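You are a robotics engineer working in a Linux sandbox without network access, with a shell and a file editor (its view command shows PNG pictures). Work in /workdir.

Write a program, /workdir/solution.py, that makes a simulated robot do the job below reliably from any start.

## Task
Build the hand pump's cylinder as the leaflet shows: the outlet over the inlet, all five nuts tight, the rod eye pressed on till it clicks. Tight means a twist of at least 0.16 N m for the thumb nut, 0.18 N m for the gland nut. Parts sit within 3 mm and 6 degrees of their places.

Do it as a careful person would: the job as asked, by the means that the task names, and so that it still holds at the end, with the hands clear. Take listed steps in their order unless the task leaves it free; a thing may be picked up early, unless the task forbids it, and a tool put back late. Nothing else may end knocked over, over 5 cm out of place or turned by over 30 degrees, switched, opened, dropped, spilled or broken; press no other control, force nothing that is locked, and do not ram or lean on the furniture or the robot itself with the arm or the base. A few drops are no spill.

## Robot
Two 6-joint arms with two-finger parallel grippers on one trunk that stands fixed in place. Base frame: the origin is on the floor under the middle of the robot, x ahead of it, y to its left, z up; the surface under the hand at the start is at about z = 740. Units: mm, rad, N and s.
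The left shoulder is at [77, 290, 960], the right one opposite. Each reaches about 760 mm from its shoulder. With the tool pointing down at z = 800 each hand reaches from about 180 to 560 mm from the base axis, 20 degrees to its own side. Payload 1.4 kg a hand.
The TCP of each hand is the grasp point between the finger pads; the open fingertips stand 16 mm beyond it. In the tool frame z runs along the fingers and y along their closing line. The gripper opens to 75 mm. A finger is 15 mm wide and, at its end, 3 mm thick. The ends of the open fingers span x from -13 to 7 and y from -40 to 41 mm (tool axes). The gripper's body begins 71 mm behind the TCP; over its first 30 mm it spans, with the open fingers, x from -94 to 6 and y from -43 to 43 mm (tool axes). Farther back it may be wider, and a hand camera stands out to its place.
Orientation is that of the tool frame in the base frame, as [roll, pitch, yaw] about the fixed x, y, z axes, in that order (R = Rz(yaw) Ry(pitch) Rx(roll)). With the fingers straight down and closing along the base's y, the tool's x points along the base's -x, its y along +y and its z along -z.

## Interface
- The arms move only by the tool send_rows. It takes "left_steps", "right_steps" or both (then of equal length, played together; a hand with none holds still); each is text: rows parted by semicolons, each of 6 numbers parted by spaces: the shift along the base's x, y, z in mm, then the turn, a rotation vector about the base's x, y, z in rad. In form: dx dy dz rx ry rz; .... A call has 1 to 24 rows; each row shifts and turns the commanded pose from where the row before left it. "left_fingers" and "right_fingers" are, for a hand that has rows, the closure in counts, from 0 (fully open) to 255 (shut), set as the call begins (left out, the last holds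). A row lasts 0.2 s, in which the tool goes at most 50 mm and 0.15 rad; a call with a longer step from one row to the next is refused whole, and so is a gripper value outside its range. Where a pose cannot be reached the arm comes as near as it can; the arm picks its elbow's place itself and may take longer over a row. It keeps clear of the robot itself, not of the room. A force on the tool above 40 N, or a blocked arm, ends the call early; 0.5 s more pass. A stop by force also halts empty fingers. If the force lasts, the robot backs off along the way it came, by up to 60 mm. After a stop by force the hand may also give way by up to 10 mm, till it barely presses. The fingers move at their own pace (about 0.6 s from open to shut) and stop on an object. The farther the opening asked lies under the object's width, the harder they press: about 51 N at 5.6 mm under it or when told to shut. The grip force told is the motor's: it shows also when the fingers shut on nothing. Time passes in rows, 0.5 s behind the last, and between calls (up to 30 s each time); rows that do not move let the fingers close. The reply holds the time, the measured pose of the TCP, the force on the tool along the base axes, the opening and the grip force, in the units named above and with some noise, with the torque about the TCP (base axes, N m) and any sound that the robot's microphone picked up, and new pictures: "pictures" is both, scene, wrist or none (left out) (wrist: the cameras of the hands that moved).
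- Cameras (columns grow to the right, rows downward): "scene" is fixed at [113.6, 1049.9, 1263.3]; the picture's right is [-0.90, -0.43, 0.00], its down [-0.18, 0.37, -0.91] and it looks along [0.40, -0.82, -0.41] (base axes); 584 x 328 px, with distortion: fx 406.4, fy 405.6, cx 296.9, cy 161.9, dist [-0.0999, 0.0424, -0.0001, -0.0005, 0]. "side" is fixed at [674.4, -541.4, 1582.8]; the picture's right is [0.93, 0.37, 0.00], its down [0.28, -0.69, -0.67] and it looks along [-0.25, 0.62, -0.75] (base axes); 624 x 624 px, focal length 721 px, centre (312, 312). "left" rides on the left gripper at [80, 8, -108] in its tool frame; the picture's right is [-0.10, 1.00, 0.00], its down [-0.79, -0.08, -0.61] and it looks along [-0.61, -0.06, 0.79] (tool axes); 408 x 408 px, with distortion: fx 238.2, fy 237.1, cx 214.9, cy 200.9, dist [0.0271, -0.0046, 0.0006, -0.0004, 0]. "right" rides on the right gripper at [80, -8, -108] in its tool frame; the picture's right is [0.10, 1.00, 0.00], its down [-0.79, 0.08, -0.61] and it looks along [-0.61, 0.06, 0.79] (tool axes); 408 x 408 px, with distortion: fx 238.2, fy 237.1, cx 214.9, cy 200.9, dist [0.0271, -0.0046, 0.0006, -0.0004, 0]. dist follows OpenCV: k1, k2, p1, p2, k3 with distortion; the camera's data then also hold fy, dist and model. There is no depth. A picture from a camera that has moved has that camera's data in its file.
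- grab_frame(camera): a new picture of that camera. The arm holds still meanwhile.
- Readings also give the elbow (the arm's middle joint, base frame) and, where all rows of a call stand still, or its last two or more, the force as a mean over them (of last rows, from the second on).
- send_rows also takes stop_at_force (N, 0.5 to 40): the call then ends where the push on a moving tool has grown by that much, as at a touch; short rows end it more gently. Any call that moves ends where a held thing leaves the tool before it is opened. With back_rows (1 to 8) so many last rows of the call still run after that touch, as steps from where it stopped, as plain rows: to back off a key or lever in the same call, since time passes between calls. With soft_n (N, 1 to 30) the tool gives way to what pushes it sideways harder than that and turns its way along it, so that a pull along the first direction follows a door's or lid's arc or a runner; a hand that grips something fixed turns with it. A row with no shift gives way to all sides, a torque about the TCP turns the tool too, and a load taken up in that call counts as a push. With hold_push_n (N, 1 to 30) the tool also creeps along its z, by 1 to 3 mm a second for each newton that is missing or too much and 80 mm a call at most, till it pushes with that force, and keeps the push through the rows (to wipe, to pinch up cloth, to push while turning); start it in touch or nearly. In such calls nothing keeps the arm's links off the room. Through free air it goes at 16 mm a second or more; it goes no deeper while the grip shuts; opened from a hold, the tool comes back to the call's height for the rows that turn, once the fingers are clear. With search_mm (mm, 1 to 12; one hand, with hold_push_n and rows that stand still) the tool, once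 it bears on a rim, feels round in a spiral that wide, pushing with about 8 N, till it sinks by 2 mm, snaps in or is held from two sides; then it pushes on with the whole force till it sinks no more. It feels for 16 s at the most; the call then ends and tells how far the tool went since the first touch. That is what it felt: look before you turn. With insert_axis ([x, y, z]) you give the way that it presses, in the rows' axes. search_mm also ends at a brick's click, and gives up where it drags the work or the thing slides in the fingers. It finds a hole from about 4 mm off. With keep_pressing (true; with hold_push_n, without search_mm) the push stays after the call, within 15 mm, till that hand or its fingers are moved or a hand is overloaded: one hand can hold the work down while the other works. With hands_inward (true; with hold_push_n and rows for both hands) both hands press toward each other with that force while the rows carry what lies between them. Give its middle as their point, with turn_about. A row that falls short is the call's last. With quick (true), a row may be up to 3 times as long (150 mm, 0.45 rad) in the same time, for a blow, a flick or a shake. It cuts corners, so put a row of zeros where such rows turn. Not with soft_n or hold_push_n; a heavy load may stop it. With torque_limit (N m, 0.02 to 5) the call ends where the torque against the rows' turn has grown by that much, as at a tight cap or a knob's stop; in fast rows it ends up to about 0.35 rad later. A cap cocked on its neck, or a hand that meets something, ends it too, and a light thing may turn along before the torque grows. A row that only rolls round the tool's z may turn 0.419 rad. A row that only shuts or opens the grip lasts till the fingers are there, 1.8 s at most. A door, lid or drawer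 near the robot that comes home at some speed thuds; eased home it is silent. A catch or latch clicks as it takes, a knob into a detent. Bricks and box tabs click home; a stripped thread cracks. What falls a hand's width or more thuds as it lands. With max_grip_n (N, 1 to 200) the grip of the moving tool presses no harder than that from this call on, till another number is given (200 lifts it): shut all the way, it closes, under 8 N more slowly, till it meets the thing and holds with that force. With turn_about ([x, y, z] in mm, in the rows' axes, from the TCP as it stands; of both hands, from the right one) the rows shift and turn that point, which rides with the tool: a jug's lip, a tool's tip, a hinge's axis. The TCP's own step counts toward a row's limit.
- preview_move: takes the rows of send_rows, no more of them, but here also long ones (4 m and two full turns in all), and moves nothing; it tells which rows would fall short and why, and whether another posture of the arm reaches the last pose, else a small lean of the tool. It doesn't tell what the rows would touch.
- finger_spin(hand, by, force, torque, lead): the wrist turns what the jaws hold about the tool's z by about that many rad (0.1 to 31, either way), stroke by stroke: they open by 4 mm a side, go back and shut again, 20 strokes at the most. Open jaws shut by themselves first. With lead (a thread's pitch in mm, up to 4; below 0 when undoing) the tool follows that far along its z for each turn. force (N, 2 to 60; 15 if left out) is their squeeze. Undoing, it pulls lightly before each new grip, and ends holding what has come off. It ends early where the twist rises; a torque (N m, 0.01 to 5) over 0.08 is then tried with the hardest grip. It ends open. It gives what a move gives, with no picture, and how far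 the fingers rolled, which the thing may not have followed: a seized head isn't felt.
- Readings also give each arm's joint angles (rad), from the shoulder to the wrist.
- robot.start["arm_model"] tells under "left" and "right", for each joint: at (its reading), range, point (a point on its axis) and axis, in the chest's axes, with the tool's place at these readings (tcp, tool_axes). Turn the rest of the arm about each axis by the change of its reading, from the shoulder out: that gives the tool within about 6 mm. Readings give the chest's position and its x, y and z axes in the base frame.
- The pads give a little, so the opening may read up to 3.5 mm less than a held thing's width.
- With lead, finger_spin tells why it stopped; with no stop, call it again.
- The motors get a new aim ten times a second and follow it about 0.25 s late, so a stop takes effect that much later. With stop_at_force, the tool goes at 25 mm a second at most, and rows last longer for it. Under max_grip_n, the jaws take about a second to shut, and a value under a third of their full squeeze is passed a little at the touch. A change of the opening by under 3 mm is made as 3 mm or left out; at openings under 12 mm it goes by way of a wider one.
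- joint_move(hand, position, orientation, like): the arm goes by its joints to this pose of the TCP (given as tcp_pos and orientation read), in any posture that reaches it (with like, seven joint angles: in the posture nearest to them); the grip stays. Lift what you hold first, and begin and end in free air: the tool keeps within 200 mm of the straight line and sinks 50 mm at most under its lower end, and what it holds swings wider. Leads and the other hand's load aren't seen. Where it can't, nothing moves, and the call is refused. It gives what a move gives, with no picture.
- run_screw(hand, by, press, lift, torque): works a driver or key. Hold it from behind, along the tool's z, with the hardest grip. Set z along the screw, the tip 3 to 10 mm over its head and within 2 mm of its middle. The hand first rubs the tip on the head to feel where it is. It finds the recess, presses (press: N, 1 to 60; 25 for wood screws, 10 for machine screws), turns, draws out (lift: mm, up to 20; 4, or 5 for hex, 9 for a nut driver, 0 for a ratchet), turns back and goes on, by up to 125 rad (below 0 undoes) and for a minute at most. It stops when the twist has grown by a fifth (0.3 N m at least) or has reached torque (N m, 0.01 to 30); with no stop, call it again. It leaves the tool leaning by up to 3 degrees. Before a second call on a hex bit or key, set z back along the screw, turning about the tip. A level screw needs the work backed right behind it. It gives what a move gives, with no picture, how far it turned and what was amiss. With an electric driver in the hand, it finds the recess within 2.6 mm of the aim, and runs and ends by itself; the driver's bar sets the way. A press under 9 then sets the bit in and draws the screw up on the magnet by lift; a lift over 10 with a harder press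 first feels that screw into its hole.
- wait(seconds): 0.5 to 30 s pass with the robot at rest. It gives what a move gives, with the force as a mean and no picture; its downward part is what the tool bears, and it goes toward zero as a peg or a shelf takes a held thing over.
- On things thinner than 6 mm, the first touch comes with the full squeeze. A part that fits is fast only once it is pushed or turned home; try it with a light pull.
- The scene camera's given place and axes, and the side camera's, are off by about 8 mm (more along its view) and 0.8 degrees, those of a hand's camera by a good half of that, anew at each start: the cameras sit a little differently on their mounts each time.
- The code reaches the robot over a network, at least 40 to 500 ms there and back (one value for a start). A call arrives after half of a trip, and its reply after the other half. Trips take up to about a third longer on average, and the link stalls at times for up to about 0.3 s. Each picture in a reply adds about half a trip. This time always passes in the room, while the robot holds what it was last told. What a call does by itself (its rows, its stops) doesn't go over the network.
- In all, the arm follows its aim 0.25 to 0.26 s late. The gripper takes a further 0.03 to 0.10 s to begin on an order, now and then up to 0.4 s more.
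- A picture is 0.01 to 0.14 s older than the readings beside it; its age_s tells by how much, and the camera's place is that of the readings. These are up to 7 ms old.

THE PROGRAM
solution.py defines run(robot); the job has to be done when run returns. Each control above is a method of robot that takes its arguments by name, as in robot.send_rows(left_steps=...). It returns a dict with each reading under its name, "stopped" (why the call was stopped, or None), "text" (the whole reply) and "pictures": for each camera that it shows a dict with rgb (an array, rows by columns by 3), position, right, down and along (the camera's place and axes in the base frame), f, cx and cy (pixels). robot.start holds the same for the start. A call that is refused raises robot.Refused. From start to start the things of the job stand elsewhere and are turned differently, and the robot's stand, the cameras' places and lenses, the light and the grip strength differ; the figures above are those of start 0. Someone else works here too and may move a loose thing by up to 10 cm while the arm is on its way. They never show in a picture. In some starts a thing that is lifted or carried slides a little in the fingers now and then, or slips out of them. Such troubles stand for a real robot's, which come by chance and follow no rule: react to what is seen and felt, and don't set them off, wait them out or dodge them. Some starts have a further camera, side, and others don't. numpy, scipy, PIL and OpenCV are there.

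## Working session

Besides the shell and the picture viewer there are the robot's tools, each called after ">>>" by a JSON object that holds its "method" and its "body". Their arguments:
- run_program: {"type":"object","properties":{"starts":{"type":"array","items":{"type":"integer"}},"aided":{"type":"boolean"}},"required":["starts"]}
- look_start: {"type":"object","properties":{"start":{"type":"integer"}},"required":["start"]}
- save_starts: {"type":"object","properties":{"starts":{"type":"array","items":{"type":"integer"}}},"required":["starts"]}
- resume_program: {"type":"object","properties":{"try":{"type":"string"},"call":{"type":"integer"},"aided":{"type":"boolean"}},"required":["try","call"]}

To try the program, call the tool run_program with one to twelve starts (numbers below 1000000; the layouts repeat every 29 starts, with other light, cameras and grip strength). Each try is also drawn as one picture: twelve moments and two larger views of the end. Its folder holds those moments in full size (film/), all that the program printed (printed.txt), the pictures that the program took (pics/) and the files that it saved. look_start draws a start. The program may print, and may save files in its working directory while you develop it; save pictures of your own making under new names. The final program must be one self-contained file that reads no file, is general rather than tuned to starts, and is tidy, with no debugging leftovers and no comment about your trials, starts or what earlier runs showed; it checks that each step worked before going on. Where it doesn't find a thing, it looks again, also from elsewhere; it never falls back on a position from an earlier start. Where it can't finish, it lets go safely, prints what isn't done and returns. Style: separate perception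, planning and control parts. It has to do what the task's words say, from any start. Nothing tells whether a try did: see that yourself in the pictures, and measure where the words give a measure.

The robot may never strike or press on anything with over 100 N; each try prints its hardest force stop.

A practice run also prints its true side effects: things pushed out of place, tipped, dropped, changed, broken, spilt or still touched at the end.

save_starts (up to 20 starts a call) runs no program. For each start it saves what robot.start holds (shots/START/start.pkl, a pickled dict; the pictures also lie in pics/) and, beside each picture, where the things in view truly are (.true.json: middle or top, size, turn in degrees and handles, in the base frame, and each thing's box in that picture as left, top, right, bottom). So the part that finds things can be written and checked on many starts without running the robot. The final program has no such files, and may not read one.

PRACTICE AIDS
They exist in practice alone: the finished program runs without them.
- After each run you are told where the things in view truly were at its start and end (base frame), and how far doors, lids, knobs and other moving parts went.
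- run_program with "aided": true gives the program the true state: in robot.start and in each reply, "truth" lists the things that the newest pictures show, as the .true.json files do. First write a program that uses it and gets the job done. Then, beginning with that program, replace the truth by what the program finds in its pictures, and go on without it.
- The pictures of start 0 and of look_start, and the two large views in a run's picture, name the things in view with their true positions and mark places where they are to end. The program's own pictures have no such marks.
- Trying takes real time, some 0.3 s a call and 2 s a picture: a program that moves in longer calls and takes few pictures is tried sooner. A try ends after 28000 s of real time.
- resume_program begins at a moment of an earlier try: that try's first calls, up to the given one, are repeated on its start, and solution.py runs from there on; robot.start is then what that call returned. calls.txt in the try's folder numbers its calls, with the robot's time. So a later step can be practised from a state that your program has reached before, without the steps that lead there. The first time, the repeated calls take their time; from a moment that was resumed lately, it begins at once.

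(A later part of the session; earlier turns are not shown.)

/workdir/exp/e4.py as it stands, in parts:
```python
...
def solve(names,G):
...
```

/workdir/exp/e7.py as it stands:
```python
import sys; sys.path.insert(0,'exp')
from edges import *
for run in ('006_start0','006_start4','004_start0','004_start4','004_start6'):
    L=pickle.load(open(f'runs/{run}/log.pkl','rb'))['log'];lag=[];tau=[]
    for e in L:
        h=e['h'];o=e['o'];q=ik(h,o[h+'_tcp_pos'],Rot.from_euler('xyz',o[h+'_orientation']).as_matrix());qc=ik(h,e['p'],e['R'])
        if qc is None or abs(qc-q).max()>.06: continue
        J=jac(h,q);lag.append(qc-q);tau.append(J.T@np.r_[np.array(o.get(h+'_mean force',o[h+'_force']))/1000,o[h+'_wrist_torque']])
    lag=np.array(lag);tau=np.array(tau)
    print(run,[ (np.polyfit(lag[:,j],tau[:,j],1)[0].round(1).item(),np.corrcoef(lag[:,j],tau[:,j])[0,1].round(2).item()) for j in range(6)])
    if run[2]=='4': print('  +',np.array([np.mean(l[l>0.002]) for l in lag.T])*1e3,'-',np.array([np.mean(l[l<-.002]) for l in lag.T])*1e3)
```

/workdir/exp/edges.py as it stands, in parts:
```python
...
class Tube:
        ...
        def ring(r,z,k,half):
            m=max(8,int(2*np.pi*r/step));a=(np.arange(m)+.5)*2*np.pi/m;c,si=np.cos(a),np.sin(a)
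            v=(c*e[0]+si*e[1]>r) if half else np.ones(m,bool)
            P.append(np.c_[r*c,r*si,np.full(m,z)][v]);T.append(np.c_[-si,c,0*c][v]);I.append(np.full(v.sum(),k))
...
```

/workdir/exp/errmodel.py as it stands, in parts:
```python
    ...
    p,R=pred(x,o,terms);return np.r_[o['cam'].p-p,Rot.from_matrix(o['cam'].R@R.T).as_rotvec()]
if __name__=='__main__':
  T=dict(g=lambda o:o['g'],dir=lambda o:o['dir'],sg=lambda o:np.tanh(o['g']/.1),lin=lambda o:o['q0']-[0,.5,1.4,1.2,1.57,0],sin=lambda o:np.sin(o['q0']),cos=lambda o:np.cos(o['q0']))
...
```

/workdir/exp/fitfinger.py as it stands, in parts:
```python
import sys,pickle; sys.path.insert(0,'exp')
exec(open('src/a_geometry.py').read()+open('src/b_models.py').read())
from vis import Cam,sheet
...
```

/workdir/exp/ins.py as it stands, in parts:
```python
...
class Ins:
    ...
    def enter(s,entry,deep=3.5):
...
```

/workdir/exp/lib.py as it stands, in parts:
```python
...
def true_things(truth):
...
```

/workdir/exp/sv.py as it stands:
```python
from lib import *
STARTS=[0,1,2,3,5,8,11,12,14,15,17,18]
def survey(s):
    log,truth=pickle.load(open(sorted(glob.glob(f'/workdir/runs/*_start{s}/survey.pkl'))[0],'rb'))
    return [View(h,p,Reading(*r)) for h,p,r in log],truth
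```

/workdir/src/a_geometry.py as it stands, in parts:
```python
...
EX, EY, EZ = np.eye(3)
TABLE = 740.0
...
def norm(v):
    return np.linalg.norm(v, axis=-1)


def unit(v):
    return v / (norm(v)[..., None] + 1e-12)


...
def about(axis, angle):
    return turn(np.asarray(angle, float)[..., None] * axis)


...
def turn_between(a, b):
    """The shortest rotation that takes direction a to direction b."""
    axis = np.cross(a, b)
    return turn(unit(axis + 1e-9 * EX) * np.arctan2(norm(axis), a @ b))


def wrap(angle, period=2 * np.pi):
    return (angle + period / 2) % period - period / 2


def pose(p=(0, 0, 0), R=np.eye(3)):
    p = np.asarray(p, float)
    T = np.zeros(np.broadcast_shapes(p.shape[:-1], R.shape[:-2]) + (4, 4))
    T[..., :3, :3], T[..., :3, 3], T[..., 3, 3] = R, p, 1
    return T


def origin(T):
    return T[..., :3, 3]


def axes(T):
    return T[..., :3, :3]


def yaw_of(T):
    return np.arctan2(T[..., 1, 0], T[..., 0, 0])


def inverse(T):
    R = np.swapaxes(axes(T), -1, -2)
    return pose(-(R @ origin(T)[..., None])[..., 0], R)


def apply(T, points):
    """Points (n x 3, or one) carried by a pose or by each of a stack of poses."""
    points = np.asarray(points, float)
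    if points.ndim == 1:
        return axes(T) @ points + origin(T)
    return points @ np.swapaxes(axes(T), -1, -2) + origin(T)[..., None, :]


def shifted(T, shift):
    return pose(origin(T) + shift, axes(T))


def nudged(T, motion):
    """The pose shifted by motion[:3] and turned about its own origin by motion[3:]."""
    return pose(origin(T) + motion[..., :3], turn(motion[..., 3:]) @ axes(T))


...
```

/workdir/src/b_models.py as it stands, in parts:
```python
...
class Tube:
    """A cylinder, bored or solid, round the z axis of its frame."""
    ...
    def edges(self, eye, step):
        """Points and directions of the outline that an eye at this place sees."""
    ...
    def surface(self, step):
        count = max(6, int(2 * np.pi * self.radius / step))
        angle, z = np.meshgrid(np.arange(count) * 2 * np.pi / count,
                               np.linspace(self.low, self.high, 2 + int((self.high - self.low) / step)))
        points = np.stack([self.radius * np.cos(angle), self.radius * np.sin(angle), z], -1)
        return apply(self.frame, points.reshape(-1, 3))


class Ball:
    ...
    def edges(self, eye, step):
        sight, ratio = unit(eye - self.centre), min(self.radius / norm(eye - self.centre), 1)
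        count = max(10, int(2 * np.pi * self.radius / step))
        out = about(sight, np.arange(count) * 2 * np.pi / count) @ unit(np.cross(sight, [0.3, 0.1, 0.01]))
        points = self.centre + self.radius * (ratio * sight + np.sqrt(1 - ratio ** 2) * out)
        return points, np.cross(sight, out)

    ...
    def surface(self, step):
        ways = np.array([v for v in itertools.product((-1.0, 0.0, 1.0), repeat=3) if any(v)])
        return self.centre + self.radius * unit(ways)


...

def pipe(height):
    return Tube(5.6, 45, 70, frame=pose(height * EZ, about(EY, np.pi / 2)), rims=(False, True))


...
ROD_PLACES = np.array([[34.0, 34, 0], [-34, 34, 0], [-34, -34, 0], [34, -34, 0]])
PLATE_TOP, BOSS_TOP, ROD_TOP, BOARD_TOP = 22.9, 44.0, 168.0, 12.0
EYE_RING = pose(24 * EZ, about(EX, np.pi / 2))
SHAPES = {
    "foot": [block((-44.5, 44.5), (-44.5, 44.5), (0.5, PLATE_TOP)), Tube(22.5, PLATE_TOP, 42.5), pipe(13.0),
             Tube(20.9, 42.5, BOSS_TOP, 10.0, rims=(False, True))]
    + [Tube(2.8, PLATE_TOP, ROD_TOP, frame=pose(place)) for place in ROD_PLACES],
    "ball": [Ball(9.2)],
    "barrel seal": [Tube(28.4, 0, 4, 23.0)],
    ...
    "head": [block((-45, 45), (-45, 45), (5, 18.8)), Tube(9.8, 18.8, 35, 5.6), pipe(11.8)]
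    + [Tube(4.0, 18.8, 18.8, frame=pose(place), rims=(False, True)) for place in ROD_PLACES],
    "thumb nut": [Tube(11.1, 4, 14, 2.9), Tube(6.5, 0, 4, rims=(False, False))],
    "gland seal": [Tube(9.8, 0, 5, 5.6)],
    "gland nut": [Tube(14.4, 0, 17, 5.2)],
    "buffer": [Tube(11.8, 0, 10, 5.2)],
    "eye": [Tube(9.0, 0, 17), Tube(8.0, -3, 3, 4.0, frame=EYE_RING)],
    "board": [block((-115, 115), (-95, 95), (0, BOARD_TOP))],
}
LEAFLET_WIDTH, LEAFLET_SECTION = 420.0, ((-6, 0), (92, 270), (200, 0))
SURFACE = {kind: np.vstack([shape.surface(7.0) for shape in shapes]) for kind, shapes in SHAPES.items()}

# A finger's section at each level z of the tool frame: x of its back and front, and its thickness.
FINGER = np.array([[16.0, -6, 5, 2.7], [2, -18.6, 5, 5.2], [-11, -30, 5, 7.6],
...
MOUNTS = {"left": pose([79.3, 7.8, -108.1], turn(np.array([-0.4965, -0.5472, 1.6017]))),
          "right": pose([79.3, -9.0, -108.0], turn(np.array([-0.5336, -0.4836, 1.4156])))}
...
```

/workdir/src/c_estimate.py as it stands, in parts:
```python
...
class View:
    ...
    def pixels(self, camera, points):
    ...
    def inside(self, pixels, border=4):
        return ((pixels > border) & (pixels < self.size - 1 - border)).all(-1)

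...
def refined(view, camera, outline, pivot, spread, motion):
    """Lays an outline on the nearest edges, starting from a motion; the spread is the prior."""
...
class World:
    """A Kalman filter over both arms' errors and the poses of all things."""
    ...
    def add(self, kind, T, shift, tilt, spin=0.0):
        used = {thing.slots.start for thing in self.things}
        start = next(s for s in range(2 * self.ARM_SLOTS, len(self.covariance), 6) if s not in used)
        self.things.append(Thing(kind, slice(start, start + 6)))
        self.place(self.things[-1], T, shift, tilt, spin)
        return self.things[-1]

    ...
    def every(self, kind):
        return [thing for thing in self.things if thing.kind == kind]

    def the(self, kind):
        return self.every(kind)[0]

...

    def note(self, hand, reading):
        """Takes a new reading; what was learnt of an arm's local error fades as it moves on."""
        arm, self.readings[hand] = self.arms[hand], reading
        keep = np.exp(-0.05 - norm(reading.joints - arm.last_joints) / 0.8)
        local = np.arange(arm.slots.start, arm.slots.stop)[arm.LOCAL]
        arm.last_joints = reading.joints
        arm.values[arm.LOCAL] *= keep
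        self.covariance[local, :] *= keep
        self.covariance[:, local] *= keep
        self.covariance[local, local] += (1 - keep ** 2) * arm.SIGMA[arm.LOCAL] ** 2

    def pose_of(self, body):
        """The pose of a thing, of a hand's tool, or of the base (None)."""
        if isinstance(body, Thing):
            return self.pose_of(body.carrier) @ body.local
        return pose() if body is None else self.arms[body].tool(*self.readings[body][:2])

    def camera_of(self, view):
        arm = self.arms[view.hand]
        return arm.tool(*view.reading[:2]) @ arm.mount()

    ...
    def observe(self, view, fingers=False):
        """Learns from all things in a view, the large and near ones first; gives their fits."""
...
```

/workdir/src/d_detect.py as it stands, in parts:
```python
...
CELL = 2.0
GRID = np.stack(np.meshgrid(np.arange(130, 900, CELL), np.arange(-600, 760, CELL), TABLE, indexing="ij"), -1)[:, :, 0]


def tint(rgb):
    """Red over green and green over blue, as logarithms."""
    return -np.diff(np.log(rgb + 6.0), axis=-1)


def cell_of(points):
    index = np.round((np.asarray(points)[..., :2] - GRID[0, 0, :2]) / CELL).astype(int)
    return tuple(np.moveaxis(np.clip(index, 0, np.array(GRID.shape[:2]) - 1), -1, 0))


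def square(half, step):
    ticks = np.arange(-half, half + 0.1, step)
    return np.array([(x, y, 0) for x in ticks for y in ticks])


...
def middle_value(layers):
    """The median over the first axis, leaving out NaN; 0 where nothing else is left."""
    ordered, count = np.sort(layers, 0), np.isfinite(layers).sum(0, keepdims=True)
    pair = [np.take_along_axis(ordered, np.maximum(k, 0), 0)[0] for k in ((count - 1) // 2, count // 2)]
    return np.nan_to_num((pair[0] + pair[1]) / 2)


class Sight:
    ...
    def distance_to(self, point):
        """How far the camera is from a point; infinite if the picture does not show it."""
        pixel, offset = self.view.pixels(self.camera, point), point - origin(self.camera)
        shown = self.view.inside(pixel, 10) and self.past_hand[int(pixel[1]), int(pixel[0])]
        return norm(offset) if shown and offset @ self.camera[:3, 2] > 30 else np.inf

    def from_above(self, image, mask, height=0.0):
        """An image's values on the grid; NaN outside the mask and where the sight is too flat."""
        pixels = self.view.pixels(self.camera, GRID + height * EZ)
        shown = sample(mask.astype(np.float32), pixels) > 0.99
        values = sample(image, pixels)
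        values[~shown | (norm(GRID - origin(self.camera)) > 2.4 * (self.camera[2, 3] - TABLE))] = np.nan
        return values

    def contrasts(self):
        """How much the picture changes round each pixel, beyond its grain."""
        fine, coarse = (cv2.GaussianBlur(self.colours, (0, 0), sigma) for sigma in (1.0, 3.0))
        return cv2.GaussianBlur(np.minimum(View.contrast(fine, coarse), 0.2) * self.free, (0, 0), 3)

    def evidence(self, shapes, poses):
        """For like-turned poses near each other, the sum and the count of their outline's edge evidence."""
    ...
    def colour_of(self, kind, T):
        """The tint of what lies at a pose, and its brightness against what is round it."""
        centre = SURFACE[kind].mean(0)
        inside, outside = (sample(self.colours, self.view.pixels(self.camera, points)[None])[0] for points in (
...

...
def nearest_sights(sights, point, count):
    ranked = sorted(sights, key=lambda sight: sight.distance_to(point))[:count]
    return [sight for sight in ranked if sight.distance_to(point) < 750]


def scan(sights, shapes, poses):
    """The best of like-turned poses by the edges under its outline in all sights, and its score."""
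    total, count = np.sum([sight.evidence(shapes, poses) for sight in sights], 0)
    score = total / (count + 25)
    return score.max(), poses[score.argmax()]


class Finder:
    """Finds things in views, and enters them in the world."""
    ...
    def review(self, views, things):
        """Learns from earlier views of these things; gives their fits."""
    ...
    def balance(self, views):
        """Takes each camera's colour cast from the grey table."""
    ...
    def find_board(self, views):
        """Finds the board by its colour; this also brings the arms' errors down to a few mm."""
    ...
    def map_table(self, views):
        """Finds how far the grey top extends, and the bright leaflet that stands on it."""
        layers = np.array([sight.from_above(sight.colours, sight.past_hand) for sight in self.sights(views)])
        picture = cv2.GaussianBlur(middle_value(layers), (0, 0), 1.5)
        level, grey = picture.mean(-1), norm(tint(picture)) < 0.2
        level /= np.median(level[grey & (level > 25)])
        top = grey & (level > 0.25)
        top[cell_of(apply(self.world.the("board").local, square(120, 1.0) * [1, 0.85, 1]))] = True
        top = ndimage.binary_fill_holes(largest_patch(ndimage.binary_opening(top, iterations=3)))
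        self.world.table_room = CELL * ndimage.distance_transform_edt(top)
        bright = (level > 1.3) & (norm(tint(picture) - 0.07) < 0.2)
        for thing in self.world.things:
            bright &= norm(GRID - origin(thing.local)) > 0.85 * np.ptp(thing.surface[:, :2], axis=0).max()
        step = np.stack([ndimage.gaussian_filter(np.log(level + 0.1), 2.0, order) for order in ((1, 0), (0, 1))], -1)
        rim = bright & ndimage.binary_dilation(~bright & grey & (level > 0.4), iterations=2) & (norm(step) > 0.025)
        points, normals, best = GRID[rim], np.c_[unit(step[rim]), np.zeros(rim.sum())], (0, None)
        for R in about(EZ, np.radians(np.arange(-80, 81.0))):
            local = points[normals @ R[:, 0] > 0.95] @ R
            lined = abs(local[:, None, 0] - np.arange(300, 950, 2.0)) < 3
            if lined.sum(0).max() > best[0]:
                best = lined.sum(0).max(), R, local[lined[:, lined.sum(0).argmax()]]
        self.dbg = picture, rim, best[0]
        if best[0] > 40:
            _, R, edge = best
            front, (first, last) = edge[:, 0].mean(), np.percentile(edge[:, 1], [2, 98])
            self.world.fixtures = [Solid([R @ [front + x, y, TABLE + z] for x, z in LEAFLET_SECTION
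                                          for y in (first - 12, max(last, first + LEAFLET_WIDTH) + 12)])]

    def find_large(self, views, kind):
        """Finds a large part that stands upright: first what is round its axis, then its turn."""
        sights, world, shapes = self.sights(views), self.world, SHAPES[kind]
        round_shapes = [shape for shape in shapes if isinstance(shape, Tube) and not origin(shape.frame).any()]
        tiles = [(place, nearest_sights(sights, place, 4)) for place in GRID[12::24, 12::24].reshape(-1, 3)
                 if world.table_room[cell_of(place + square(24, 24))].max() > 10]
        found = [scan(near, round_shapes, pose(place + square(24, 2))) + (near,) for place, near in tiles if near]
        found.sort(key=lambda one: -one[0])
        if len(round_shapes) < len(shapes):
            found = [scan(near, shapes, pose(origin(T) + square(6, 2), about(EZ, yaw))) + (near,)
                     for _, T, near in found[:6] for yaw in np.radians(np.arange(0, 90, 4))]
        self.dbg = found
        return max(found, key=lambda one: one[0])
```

```bash
cd /workdir; python3 - <<'EOF'
p='src/b_models.py';s=open(p).read()
s=s.replace('''def pipe(height):''','''def ring(radius, z, place=(0, 0, 0)):
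    """The rim of a hole in a flat face."""
    return Tube(radius, z, z, frame=pose(place), opaque=False, rims=(False, True))


def pipe(height):''')
s=s.replace("[Tube(4.0, 18.8, 18.8, frame=pose(place), rims=(False, True)) for place in ROD_PLACES]","[ring(4.0, 18.8, place) for place in ROD_PLACES]")
s=s.replace("Tube(6.5, 0, 4, rims=(False, False))]","Tube(6.5, 0, 4, 2.9, rims=(True, False))]")
s=s.replace("[Tube(14.4, 0, 17, 5.2)]","[Tube(14.4, 0, 17, 5.2), ring(10.0, 0)]")
s=s.replace("Tube(8.0, -3, 3, 4.0, frame=EYE_RING)]","Tube(8.0, -3, 3, 4.0, frame=EYE_RING), ring(5.0, 0)]")
s=s.replace("LEAFLET_WIDTH, LEAFLET_SECTION =",'''PARTS = ["foot", "head", "piston", "barrel", "ball", "barrel seal", "disc", "gland seal", "gland nut", "buffer",
         "eye"] + 4 * ["thumb nut"]
LARGE, SEALS = PARTS[:4], ("barrel seal", "disc", "gland seal")
TWO_WAY = SEALS + ("barrel", "buffer")  # alike at both ends
# The angles between a part's axis and the vertical at which it rests on a flat top.
RESTS = {"barrel": (0, 90), "piston": (0, 97), "buffer": (0, 90), "thumb nut": (0, 90, 180),
         "gland nut": (0, 90, 180), "eye": (0, 90)}
# The least and the most of a part's two tints and of its brightness against its surroundings.
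COLOURS = {"ball": ((0, 0, -0.7), (0.15, 0.3, 0.1)), "barrel seal": ((0.7, 0, -0.4), (1.3, 0.35, 0.7)),
           "disc": ((-0.8, -0.9, -0.3), (-0.3, -0.4, 0.7)), "gland seal": ((-1.1, 0.3, -0.7), (-0.25, 0.8, 0.3)),
           "buffer": ((-0.1, -0.1, -2.2), (0.15, 0.2, -0.8)), "thumb nut": ((0.15, 0.65, -1), (0.5, 1.7, 0.7)),
           "gland nut": ((0, -0.05, -0.8), (0.2, 0.5, 0.5)), "eye": ((0.2, 0.9, -0.2), (0.4, 2.2, 0.6)),
           "barrel": ((-0.1, -0.05, -0.3), (-0.02, 0.08, 0.05))}
LEAFLET_WIDTH, LEAFLET_SECTION =''')
s=s.replace('''for kind, shapes in SHAPES.items()}
''','''for kind, shapes in SHAPES.items()}
MIDDLE = {kind: EZ * points[:, 2].max() / 2 for kind, points in SURFACE.items()}
''')
open(p,'w').write(s)

p='src/c_estimate.py';s=open(p).read()
s=s.replace('''    def note(self, hand, reading):''','''    def missing(self):
        return [kind for kind in dict.fromkeys(PARTS) if len(self.every(kind)) < PARTS.count(kind)]

    def middle_of(self, thing):
        return apply(self.pose_of(thing), MIDDLE[thing.kind])

    def off_board(self, points):
        """How far points lie outside the board's outline; negative inside."""
        board = self.the("board").local
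        return (abs(((points - origin(board)) @ axes(board))[..., :2]) - [115, 95]).max(-1)

    def floor_under(self, points):
        return TABLE + BOARD_TOP * (self.off_board(points) < 0)

    def resting(self, kind, R, places):
        """The poses of a part, so turned, that lies on the table or the board with its middle over the places."""
        offsets = (SURFACE[kind] - MIDDLE[kind]) @ R.T
        height = (self.floor_under(places[..., None, :] + 0.9 * offsets) - offsets[:, 2]).max(-1)
        return pose(places * [1, 1, 0] + height[..., None] * EZ - R @ MIDDLE[kind], R)

    def note(self, hand, reading):''')
open(p,'w').write(s)

p='src/d_detect.py';s=open(p).read()
s=s.replace('''def tint(rgb):''','''Guess = namedtuple("Guess", "score kind pose")


def tint(rgb):''').replace('''[:, :, 0]


Guess''','''[:, :, 0]
Guess''')
s=s.replace('''def scan(sights, shapes, poses):
    """The best of like-turned poses by the edges under its outline in all sights, and its score."""
    total, count = np.sum([sight.evidence(shapes, poses) for sight in sights], 0)
    score = total / (count + 25)
    return score.max(), poses[score.argmax()]
''','''def ranked(guesses):
    return sorted(guesses, key=lambda guess: -guess.score)


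def scan(sights, kind, poses, shapes=None):
    """The best of like-turned poses, by the edges under its outline in all sights."""
    total, count = np.sum([sight.evidence(shapes or SHAPES[kind], poses) for sight in sights], 0)
    score = total / (count + 25)
    return Guess(score.max(), kind, poses[score.argmax()])


def discoloured(sights, guess):
    """How far the colour at a guess lies from its kind's."""
    if guess.kind not in COLOURS:
        return 0.0
    colour = np.median([sight.colour_of(guess.kind, guess.pose) for sight in sights], 0)
    return norm((colour - np.clip(colour, *COLOURS[guess.kind])) * [1.5, 1, 0.5])


def attitudes(kind, tilts, step):
    """The ways a part may be turned with its axis at these angles to the vertical, in steps of degrees."""
    spins = (0, 45, 90, 135) if kind == "eye" else (0,)
    return [Rotation.from_euler("ZYZ", (azimuth, tilt, spin), degrees=True).as_matrix()
            for tilt in tilts if tilt <= 90 or kind not in TWO_WAY
            for azimuth in range(0, 360 if 0 < tilt < 180 else 1, step) for spin in spins]
''').replace("    ranked = sorted(sights, key=lambda sight: sight.distance_to(point))[:count]\n    return [sight for sight in ranked if","    nearest = sorted(sights, key=lambda sight: sight.distance_to(point))[:count]\n    return [sight for sight in nearest if")
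s=s.replace("        self.dbg = picture, rim, best[0]\n","")
s=s[:s.index("    def find_large(")]+'''    def enter(self, views, guess):
        """Adds a thing to the world; one that is near a resting pose is taken to be in it."""
        world, kind, T = self.world, guess.kind, guess.pose
        axis, middle = T[:3, 2], apply(T, MIDDLE[kind])
        rest = min(np.radians(RESTS.get(kind, (0,))), key=lambda tilt: abs(tilt - tilt_of(T)))
        flat = abs(rest - tilt_of(T)) < (0.1 if abs(world.off_board(middle)) < 16 else 0.2) and kind != "eye"
        if flat:
            R = turn_between(axis, unit(axis * [1, 1, 0]) * np.sin(rest) + EZ * np.cos(rest)) @ axes(T)
            T = world.resting(kind, R, middle)
            if middle[2] > apply(T, MIDDLE[kind])[2] + 4:
                T = pose(middle - R @ MIDDLE[kind], R)
        thing = world.add(kind, T, [2, 2, 0.3 if flat and kind not in SEALS else 0.8], 0.002 if flat else 0.06, 0.05)
        self.review(views, [thing])
        return thing

    def guess_large(self, views, kind, tilts=(0,), near=None):
        """The likeliest pose of a large part: first by what is round its axis, then by its corners and pipe."""
        sights, world, shapes = self.sights(views), self.world, SHAPES[kind]
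        axial = [shape for shape in shapes if isinstance(shape, Tube) and not origin(shape.frame).any()]
        guesses = [Guess(0.0, kind, pose())]
        for place in GRID[12::24, 12::24].reshape(-1, 3):
            places = place + square(24, 2 if tilts == (0,) else 4)
            places = places[world.table_room[cell_of(places)] > 15]
            seeing = nearest_sights(sights, place, 4)
            if len(places) and seeing and (near is None or norm((place - near)[:2]) < 220):
                best = ranked(scan(seeing, kind, world.resting(kind, R, places), axial)
                              for R in attitudes(kind, tilts, 6))[0]
                guesses.append(best._replace(score=best.score - discoloured(seeing, best)))
        if len(axial) == len(shapes) or len(guesses) < 7:
            return ranked(guesses)[0]
        best = ranked(scan(nearest_sights(sights, origin(T), 4) or sights, kind,
                           pose(origin(T) + square(6, 2), about(EZ, yaw)))
                      for _, _, T in ranked(guesses)[:6] for yaw in np.radians(np.arange(0, 90, 4)))[0]
        pipes = [shape for shape in shapes if isinstance(shape, Tube) and shape.frame[2, 2] < 0.5]
        quarters = best.pose @ pose(R=about(EZ, np.arange(4) * np.pi / 2))
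        return best._replace(pose=ranked(scan(sights, kind, T[None], pipes) for T in quarters)[0].pose)

    def spots(self, views):
        """The places on the table where something small and unexplained lies, the clearest first."""
        layers = [sight.from_above(sight.contrasts(), sight.free | ~ndimage.binary_opening(~sight.free, iterations=5),
                                   12) for sight in self.sights(views)]
        contrast = cv2.GaussianBlur(middle_value(np.array(layers)), (0, 0), 1.5)
        contrast -= np.median(contrast[(self.world.table_room > 20) & (contrast > 0)])
        peaks = (contrast == ndimage.maximum_filter(contrast, 17)) & (contrast > 0.008) & (self.world.table_room > 24)
        return GRID[peaks][np.argsort(-contrast[peaks])][:24] + 12 * EZ

    def explained(self, place):
        return any(norm((apply(self.world.pose_of(thing), thing.surface) - place)[:, :2]).min() < 8
                   or norm((self.world.middle_of(thing) - place)[:2]) < np.ptp(thing.surface[:, 1]) / 2
                   for thing in self.world.things if thing.kind != "board" and thing.carrier is None)

    def settled(self, sights, guess):
        """A guess fitted to all sights at once, and scored by how much of its outline then lies on edges."""
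        T, shapes = guess.pose, SHAPES[guess.kind]
        for shift, tilt in ((2.0, 0.15), (1.0, 0.08), (0.7, 0.04), (0.5, 0.02)):
            pivot, spread = apply(T, MIDDLE[guess.kind]), np.diag([shift] * 3 + [tilt] * 3) ** 2
            outlines = [(sight, self.world.outline(sight.view, shapes, T, spacing=2.0)) for sight in sights]
            fits = [refined(sight.view, sight.camera, outline, pivot, spread, np.zeros(6))
                    for sight, outline in outlines if len(outline.points) > 8]
            information, pull = np.linalg.inv(spread), np.zeros(6)
            for fit in fits:
                damping = np.linalg.inv(np.eye(6) + fit.information @ np.diag([0.25] * 3 + [0] * 3))
                information, pull = information + damping @ fit.information, pull + damping @ fit.pull
            T = nudged(pose(pivot), np.linalg.solve(information, pull)) @ pose(-pivot) @ T
        score = sum(fit.quality * fit.count for fit in fits) / (sum(fit.count for fit in fits) + 15 * len(sights))
        return Guess(score - discoloured(sights, guess._replace(pose=T)), guess.kind, T)

    def guess_small(self, views, place):
        """The likeliest small part and its pose at a place."""
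        world, guesses = self.world, [Guess(0.0, None, None)]
        views = sorted(views, key=lambda view: norm(origin(world.camera_of(view)) - place)
                       + 1000 * ~view.inside(view.pixels(world.camera_of(view), place)))
        sights = nearest_sights(self.sights(views[:7]), place, 3)
        for kind in set(PARTS) - set(LARGE) if sights else ():
            poses = world.resting(kind, np.eye(3), place + square(30 if kind == "barrel seal" else 15, 1.5))
            first = ranked(scan(sights, kind, shifted(poses, lift * EZ)) for lift in (0, 4, 8))[0]
            if discoloured(sights, first) > 0.35:
                continue
            middle, tries = apply(first.pose, MIDDLE[kind]), [(first, 0.0)]
            if kind in RESTS:
                leaning = [(22, 45, 68), (112, 135, 158)] * int(abs(world.off_board(middle)) < 20)
                places = middle + square(9 if kind == "eye" else 6, 1.5)
                tries = [(guess, 0.02 * (len(tilts) > 1) + 0.02 * (tilts != ((90,) if kind == "eye" else (0,))))
                         for tilts in [(tilt,) for tilt in RESTS[kind]] + leaning
                         for guess in ranked(scan(sights, kind, world.resting(kind, R, places))
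                                             for R in attitudes(kind, tilts, 20))[:4 if kind == "eye" else 1]]
            for guess, doubt in tries:
                guess = self.settled(sights, guess)
                guesses.append(guess._replace(score=guess.score - doubt))
        self.dbg = ranked(guesses)
        return ranked(guesses)[0]
'''
open(p,'w').write(s)
p='src/a_geometry.py';s=open(p).read()
s=s.replace('''def inverse(T):''','''def tilt_of(T):
    return np.arccos(np.clip(T[..., 2, 2], -1, 1))


def inverse(T):''');open(p,'w').write(s)
EOF
cat > exp/d1.py <<'EOF'
from sv import *
def report(s,W,truth,scores):
    TT=true_things(truth);big=[(k,T) for k,T,t in TT if k in LARGE+['board'] and W.every(k)]
    M=cv2.estimateAffinePartial2D(np.array([origin(T)[:2] for k,T in big]),np.array([origin(W.the(k).local)[:2] for k,T in big]),method=cv2.LMEDS)[0];out=[]
    for k,T,t in TT:
        if k=='board': continue
        p=M@np.r_[origin(T)[:2],1];th=min(W.every(k),key=lambda x:norm(W.middle_of(x)[:2]-p),default=None)
        if th is None: out.append(f'{k} MISSING');continue
        e=norm(W.middle_of(th)[:2]-p);tl=np.degrees(tilt_of(th.local));tt=0 if k=='ball' else min(t['tilt'],180-t['tilt']) if k in TWO_WAY else t['tilt']
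        dy=np.degrees(wrap(yaw_of(th.local)-yaw_of(T))) if k in('foot','head') else 0
        if e>4.5 or (k!='ball' and abs(tl-tt)>7) or abs(dy)>4 or 5<tt<85: out.append(f'{k} e={e:.0f} tilt {tl:.0f}/{tt} dyaw {dy:.0f}')
    print(s,scores,'\n    ',' | '.join(out),flush=True)
def one(s):
    V,truth=survey(s);t0=time.time();W=World(MOUNTS);F=Finder(W);sc=''
    for v in V: W.observe(v,True)
    F.balance(V);F.find_board(V);F.map_table(V)
    for kind in LARGE: g=F.guess_large(V,kind);F.enter(V,g);sc+=f'{g.score*100:.0f} '
    sc+=f't={time.time()-t0:.0f} '
    for p in F.spots(V):
        if not W.missing(): break
        if F.explained(p): continue
        g=F.guess_small(V,p);o=[x for x in F.dbg if x.kind!=g.kind]
        sc+=f'{"".join(w[:2] for w in (g.kind or "-").split())}{g.score*100:.0f}/{o[0].score*100 if o else 0:.0f} '
        if g.score>.35 and g.kind in W.missing(): F.enter(V,g)
    report(s,W,truth,sc+f't={time.time()-t0:.0f}')
if __name__=='__main__':
    import multiprocessing as mp;cv2.setNumThreads(1)
    mp.Pool(2).map(one,[int(a) for a in sys.argv[1:]] or STARTS,1)
EOF
OMP_NUM_THREADS=1 timeout 570 python3 exp/d1.py
```

```text
1 48 53 55 29 t=41 base71/32 glse47/26 di66/0 glnu58/17 thnu63/40 bu66/30 glnu28/16 glnu26/0 glnu31/0 glnu25/0 thnu66/34 glnu41/12 glnu24/0 -0/-13 glnu12/2 glnu13/7 glnu6/0 glnu30/0 glnu13/0 glnu13/11 glnu28/0 bu34/29 t=63 
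     ball MISSING | thumb nut e=112 tilt 0/0 dyaw 0 | thumb nut e=295 tilt 0/0 dyaw 0 | eye MISSING
0 48 51 52 33 t=41 di67/0 bu64/24 glse64/23 thnu73/33 base79/20 thnu70/34 thnu50/48 ba32/31 glnu0/0 glnu63/23 thnu67/32 glnu28/15 -0/-5 -0/-8 glnu35/18 glnu32/19 -0/-7 glnu34/8 glnu28/0 glnu23/0 glnu29/4 glnu30/0 glnu42/5 glnu18/13 t=73 
     ball MISSING | thumb nut e=86 tilt 28/0 dyaw 0 | eye MISSING
2 49 53 20 29 t=38 di63/0 base74/19 ey44/43 glse60/30 ba42/26 glnu56/28 thnu59/32 glnu18/3 thnu53/50 -0/-6 glnu15/0 -0/-8 thnu70/32 thnu71/34 -0/-5 glnu24/20 glnu21/0 thnu14/4 glnu13/1 glnu30/7 glnu35/6 ba0/0 glnu35/30 t=75 
     buffer MISSING | thumb nut e=4 tilt 42/50 dyaw 0 | gland nut e=2 tilt 13/30 dyaw 0 | eye e=7 tilt 82/90 dyaw 0
3 46 44 53 33 t=46 glse58/28 di66/0 thnu71/35 base74/21 thnu68/33 bu65/23 ey53/45 glnu66/26 thnu2/2 thnu58/28 glnu28/20 thnu55/27 glnu22/0 glnu20/10 glnu38/26 glnu38/37 glnu30/25 glnu43/0 glnu45/9 -0/-7 glnu9/5 t=74 
     ball MISSING | eye e=2 tilt 82/90 dyaw 0
5 43 49 51 25 t=42 di64/0 thnu71/35 glse66/28 thnu67/37 thnu64/35 base76/20 ba37/24 ey49/38 thnu66/45 thnu4/1 thnu50/28 bu67/31 glnu69/21 t=63 
     eye e=1 tilt 81/62 dyaw 0
8 44 45 42 29 t=44 glse65/12 thnu66/32 base79/25 di68/0 thnu66/31 thnu67/40 ba33/22 -0/-0 ey48/34 bu58/29 thnu72/33 -0/-5 glnu30/0 glnu30/0 glnu23/0 glnu21/10 ba8/8 glnu35/0 glnu37/0 glnu43/11 glnu24/0 -0/-7 glnu28/0 glnu33/0 t=84 
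     ball MISSING | gland nut e=401 tilt 90/0 dyaw 0
11 47 51 48 34 t=44 di56/0 thnu67/38 glse59/22 thnu62/35 base74/20 thnu68/33 thnu62/19 ba30/26 ey40/28 glnu55/19 glnu19/12 bu58/20 thnu30/29 glnu39/11 glnu40/7 -0/-7 glnu4/0 glnu38/6 glnu24/0 glnu31/8 glnu28/0 thnu32/32 glnu20/14 glnu29/3 t=73 
     ball MISSING | buffer e=1 tilt 38/0 dyaw 0 | eye e=2 tilt 78/90 dyaw 0
12 43 48 43 22 t=42 di64/0 base74/12 glse64/28 thnu61/32 thnu71/34 thnu70/37 bu62/22 ey50/37 thnu6/0 thnu62/46 glnu63/17 -0/-6 -0/-9 glnu33/28 glnu28/0 -0/-0 glnu33/32 glnu45/8 glnu27/20 glnu21/10 glnu19/5 glnu21/7 ba8/6 t=73 
     ball MISSING | thumb nut e=2 tilt 46/43 dyaw 0
14 42 54 49 32 t=43 di61/0 base72/28 ey59/36 glse59/25 thnu62/30 thnu70/32 glnu73/27 ba33/28 bu60/9 glnu2/0 glnu31/18 -0/-2 -0/-5 -0/-4 glnu19/0 glnu40/9 glnu43/30 bu14/13 glnu11/8 glnu23/7 glnu37/24 glnu18/0 t=69 
     ball MISSING | buffer e=0 tilt 30/46 dyaw 0 | thumb nut e=197 tilt 0/0 dyaw 0 | thumb nut e=338 tilt 0/0 dyaw 0 | eye e=1 tilt 92/99 dyaw 0
15 45 44 49 28 t=40 di60/0 base64/12 thnu63/44 ey42/37 glse55/24 thnu66/37 glnu55/21 thnu59/32 thnu57/31 glnu36/12 bu52/34 glnu37/23 -0/-2 ey14/4 glnu12/7 glnu16/9 ba2/1 glnu6/4 glnu11/0 glnu30/9 glnu46/2 glnu30/5 glnu2/0 t=72 
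     ball MISSING
17 47 52 45 27 t=42 thnu71/38 thnu68/31 glse67/32 base77/47 ey54/46 ba38/28 glnu51/9 glnu53/21 glnu46/0 -0/0 glnu31/4 glnu32/0 glnu9/0 glnu41/22 glnu42/13 bu37/27 glnu29/5 glnu18/9 glnu46/12 ey32/30 glnu40/4 t=63 
     disc MISSING | buffer e=591 tilt 111/44 dyaw 0 | thumb nut e=253 tilt 0/0 dyaw 0 | thumb nut e=355 tilt 0/0 dyaw 0 | gland nut e=494 tilt 155/180 dyaw 0 | eye e=1 tilt 77/90 dyaw 0
18 48 43 50 19 t=41 thnu46/0 di64/0 thnu67/39 glse58/4 base77/10 ba37/25 glnu55/28 -0/-2 bu41/27 glnu31/28 glnu27/2 glnu54/8 glnu34/11 -0/-6 glnu39/8 glnu26/4 glnu43/16 glnu39/0 glnu23/6 glnu24/0 glnu24/6 glnu23/23 glnu10/3 t=64 
     buffer e=2 tilt 37/48 dyaw 0 | thumb nut e=298 tilt 0/0 dyaw 0 | thumb nut e=351 tilt 0/0 dyaw 0 | thumb nut e=359 tilt 0/0 dyaw 0 | eye MISSING
```

```bash
cd /workdir; python3 exp/e7.py 2>&1 | grep -v '  +' | tail -4; for r in 023 024 025; do echo "== $r"; tail -n 22 runs/${r}_start26/printed.txt | cut -c1-190; done
```

```text
  File "/workdir/exp/e7.py", line 4, in <module>
    L=pickle.load(open(f'runs/{run}/log.pkl','rb'))['log'];lag=[];tau=[]
                  ~~~~^^^^^^^^^^^^^^^^^^^^^^^^^^^^
FileNotFoundError: [Errno 2] No such file or directory: 'runs/006_start0/log.pkl'
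== 023
Traceback (most recent call last):
  File "/workdir/exp/x2.py", line 4, in run
    a.set_grip(40);a.rise(55,look=True);W.observe(a.view)
                   ~~~~~~^^^^^^^^^^^^^^
  File "/workdir/src/f_control.py", line 124, in rise
    return self.line(shifted(self.tool(), height * EZ), speed, **options)
           ~~~~~~~~~^^^^^^^^^^^^^^^^^^^^^^^^^^^^^^^^^^^^^^^^^^^^^^^^^^^^^
  File "/workdir/src/f_control.py", line 121, in line
    return self.drive(paced(self.hand, self.straight(T), speed), **options)
                                       ~~~~~~~~~~~~~^^^
  File "/workdir/src/f_control.py", line 117, in straight
    raise NoWay(f"a straight move of the {self.hand} arm leaves its reach")
lib.NoWay: a straight move of the left arm leaves its reach
== 024
== checkpoint pre_tight call 581 t=1241.6
  gripped t=1243.4 off [0.2 0.3 1.1] lag56 [ 7. -7.] tau6 -0.033 F [0.9, 1.3, 8.7] Tz -0.02 w 21.6 [409, 274, 904] z897 tilt0 yaw25.0
  -0.06 -0.046 foot [-90.0] t=1244.9 off [0.3 0.3 0.8] lag56 [-11. -24.] tau6 0.051 F [-3.6, 0.0, -0.2] Tz 0.15 w 21.6 [409, 274, 904] z897 tilt0 yaw24.0
  -0.12 -0.104 foot [-90.0] t=1246.3 off [0.  0.4 1. ] lag56 [-13. -26.] tau6 0.004 F [-2.8, 1.5, -0.9] Tz 0.13 w 21.6 [409, 274, 904] z897 tilt0 yaw21.0
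  -0.18 -0.166 foot [-90.0] t=1247.8 off [0.5 0.2 0.8] lag56 [-10. -23.] tau6 -0.026 F [-4.8, 1.2, -1.0] Tz 0.13 w 21.6 [409, 274, 904] z897 tilt0 yaw19.0
  -0.24 -0.220 foot [-90.0] t=1249.2 off [0.7 0.3 0.8] lag56 [-12. -29.] tau6 0.115 F [-2.5, 0.3, -1.0] Tz 0.18 w 21.6 [409, 274, 904] z897 tilt0 yaw17.0
  -0.30 -0.279 foot [-90.0] t=1250.6 off [0.8 0.4 0.7] lag56 [-11. -29.] tau6 0.128 F [-3.3, 0.7, 0.0] Tz 0.22 w 21.6 [409, 274, 904] z897 tilt0 yaw14.0
  -0.36 -0.344 foot [-90.0] t=1252.1 off [0.9 0.5 0.6] lag56 [-11. -25.] tau6 0.095 F [-4.1, 1.4, -0.6] Tz 0.22 w 21.6 [409, 274, 904] z897 tilt0 yaw10.0
  -0.42 -0.396 foot [-90.0] t=1253.5 off [0.9 0.5 0.7] lag56 [-10. -31.] tau6 0.151 F [-2.4, 0.6, -0.5] Tz 0.21 w 21.6 [409, 274, 904] z897 tilt0 yaw7.0
  -0.48 -0.457 foot [-90.0] t=1255.0 off [0.5 0.6 0.6] lag56 [-11. -31.] tau6 0.125 F [-2.7, 1.0, -1.2] Tz 0.2 w 21.6 [409, 274, 904] z897 tilt0 yaw4.0
  -0.54 -0.518 foot [-90.0] t=1256.4 off [0.7 0.7 0.4] lag56 [-10. -29.] tau6 0.073 F [-4.0, 2.3, -0.1] Tz 0.21 w 21.6 [409, 274, 904] z897 tilt0 yaw1.0
  -0.60 -0.577 foot [-90.0] t=1257.8 off [0.7 0.7 0.4] lag56 [-12. -31.] tau6 0.1 F [-2.6, 1.9, -0.7] Tz 0.2 w 21.6 [409, 274, 904] z897 tilt0 yaw-3.0
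  -0.66 -0.639 foot [-90.0] t=1259.3 off [0.6 0.9 0.4] lag56 [-10. -28.] tau6 0.224 F [-1.8, -0.3, -0.7] Tz 0.22 w 21.6 [409, 274, 904] z897 tilt0 yaw-6.0
  -0.72 -0.693 foot [-90.0] t=1260.7 off [0.4 0.7 0.4] lag56 [ -8. -32.] tau6 0.161 F [-2.0, 0.8, -1.4] Tz 0.2 w 21.6 [409, 274, 904] z897 tilt0 yaw-9.0
  -0.78 -0.757 foot [-90.0] t=1262.2 off [0.7 0.8 0.7] lag56 [ 13. -29.] tau6 0.228 F [-0.7, 0.1, 0.2] Tz 0.23 w 21.6 [409, 274, 904] z897 tilt0 yaw-12.0
  -0.84 -0.818 foot [-90.0] t=1263.7 off [1.1 0.6 0.6] lag56 [ 10. -30.] tau6 0.212 F [2.4, 0.5, 4.5] Tz 0.24 w 21.6 [409, 274, 904] z897 tilt0 yaw-16.0
== 025
[583] stopped in row 5 (left hand): the torque grew by the amount asked; the commanded pose is now the measured one
  lim 0.1 turned -1.20 [('t', -75.0), ('t', 25.0), ('t', 114.0), ('f', -90.0)] t=1246.0 off [ 0.4 -0.4 46.2] lag56 [0. 0.] tau6 -0.097 F [0.5, -0.3, -0.4] Tz -0.12 w 21.6 
[585] stopped in row 5 (left hand): the torque grew by the amount asked; the commanded pose is now the measured one
  lim 0.15 turned -1.20 [('t', -75.0), ('t', 24.0), ('t', 114.0), ('f', -90.0)] t=1250.4 off [ 0.4 -0.4 46. ] lag56 [0. 0.] tau6 -0.062 F [-0.1, -1.3, 0.5] Tz -0.1 w 21.4 
[587] stopped in row 8 (left hand): the torque grew by the amount asked; the commanded pose is now the measured one
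  lim 0.2 turned -1.20 [('t', -74.0), ('t', 14.0), ('t', 115.0), ('f', -90.0)] t=1255.6 off [ 0.4 -0.4 45.9] lag56 [0. 0.] tau6 -0.265 F [-0.1, 1.2, 0.6] Tz -0.22 w 21.2 
[589] stopped in row 4 (left hand): the torque grew by the amount asked; the commanded pose is now the measured one
  lim 0.2 turned -1.20 [('t', -74.0), ('t', 9.0), ('t', 115.0), ('f', -90.0)] t=1259.2 off [ 0.4 -0.4 45.8] lag56 [0. 0.] tau6 -0.099 F [0.0, -0.4, 0.8] Tz -0.11 w 21.4 
[591] stopped in row 5 (left hand): the torque grew by the amount asked; the commanded pose is now the measured one
  lim 0.25 turned -1.20 [('t', -74.0), ('t', 1.0), ('t', 115.0), ('f', -90.0)] t=1263.1 off [ 0.4 -0.4 45.8] lag56 [0. 0.] tau6 -0.209 F [1.1, -0.3, 2.1] Tz -0.25 w 21.2 
  lim 0.3 turned -3.23 [('t', -74.0), ('t', -164.0), ('t', 115.0), ('f', -90.0)] t=1279.9 off [ 0.3 -0.8 -0.8] lag56 [  0. -91.] tau6 0.141 F [3.4, 1.0, 1.1] Tz 0.29 w 21.8 [409, 274, 904] z
[596] stopped in row 10 (left hand): the torque grew by the amount asked; the commanded pose is now the measured one
  lim 0.4 turned -3.23 [('t', -74.0), ('t', -168.0), ('t', 115.0), ('f', -90.0)] t=1287.0 off [ 0.3 -0.8 -0.8] lag56 [0. 0.] tau6 -0.127 F [0.8, 1.0, 1.4] Tz -0.08 w 21.4 
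  lim 0.5 turned -3.26 [('t', -74.0), ('t', 179.0), ('t', 115.0), ('f', -90.0)] t=1303.8 off [ 0.3 -1.1 -1.1] lag56 [ -3. -59.] tau6 0.218 F [3.5, -0.4, 1.3] Tz 0.36 w 21.2 [409, 274, 904] z
```

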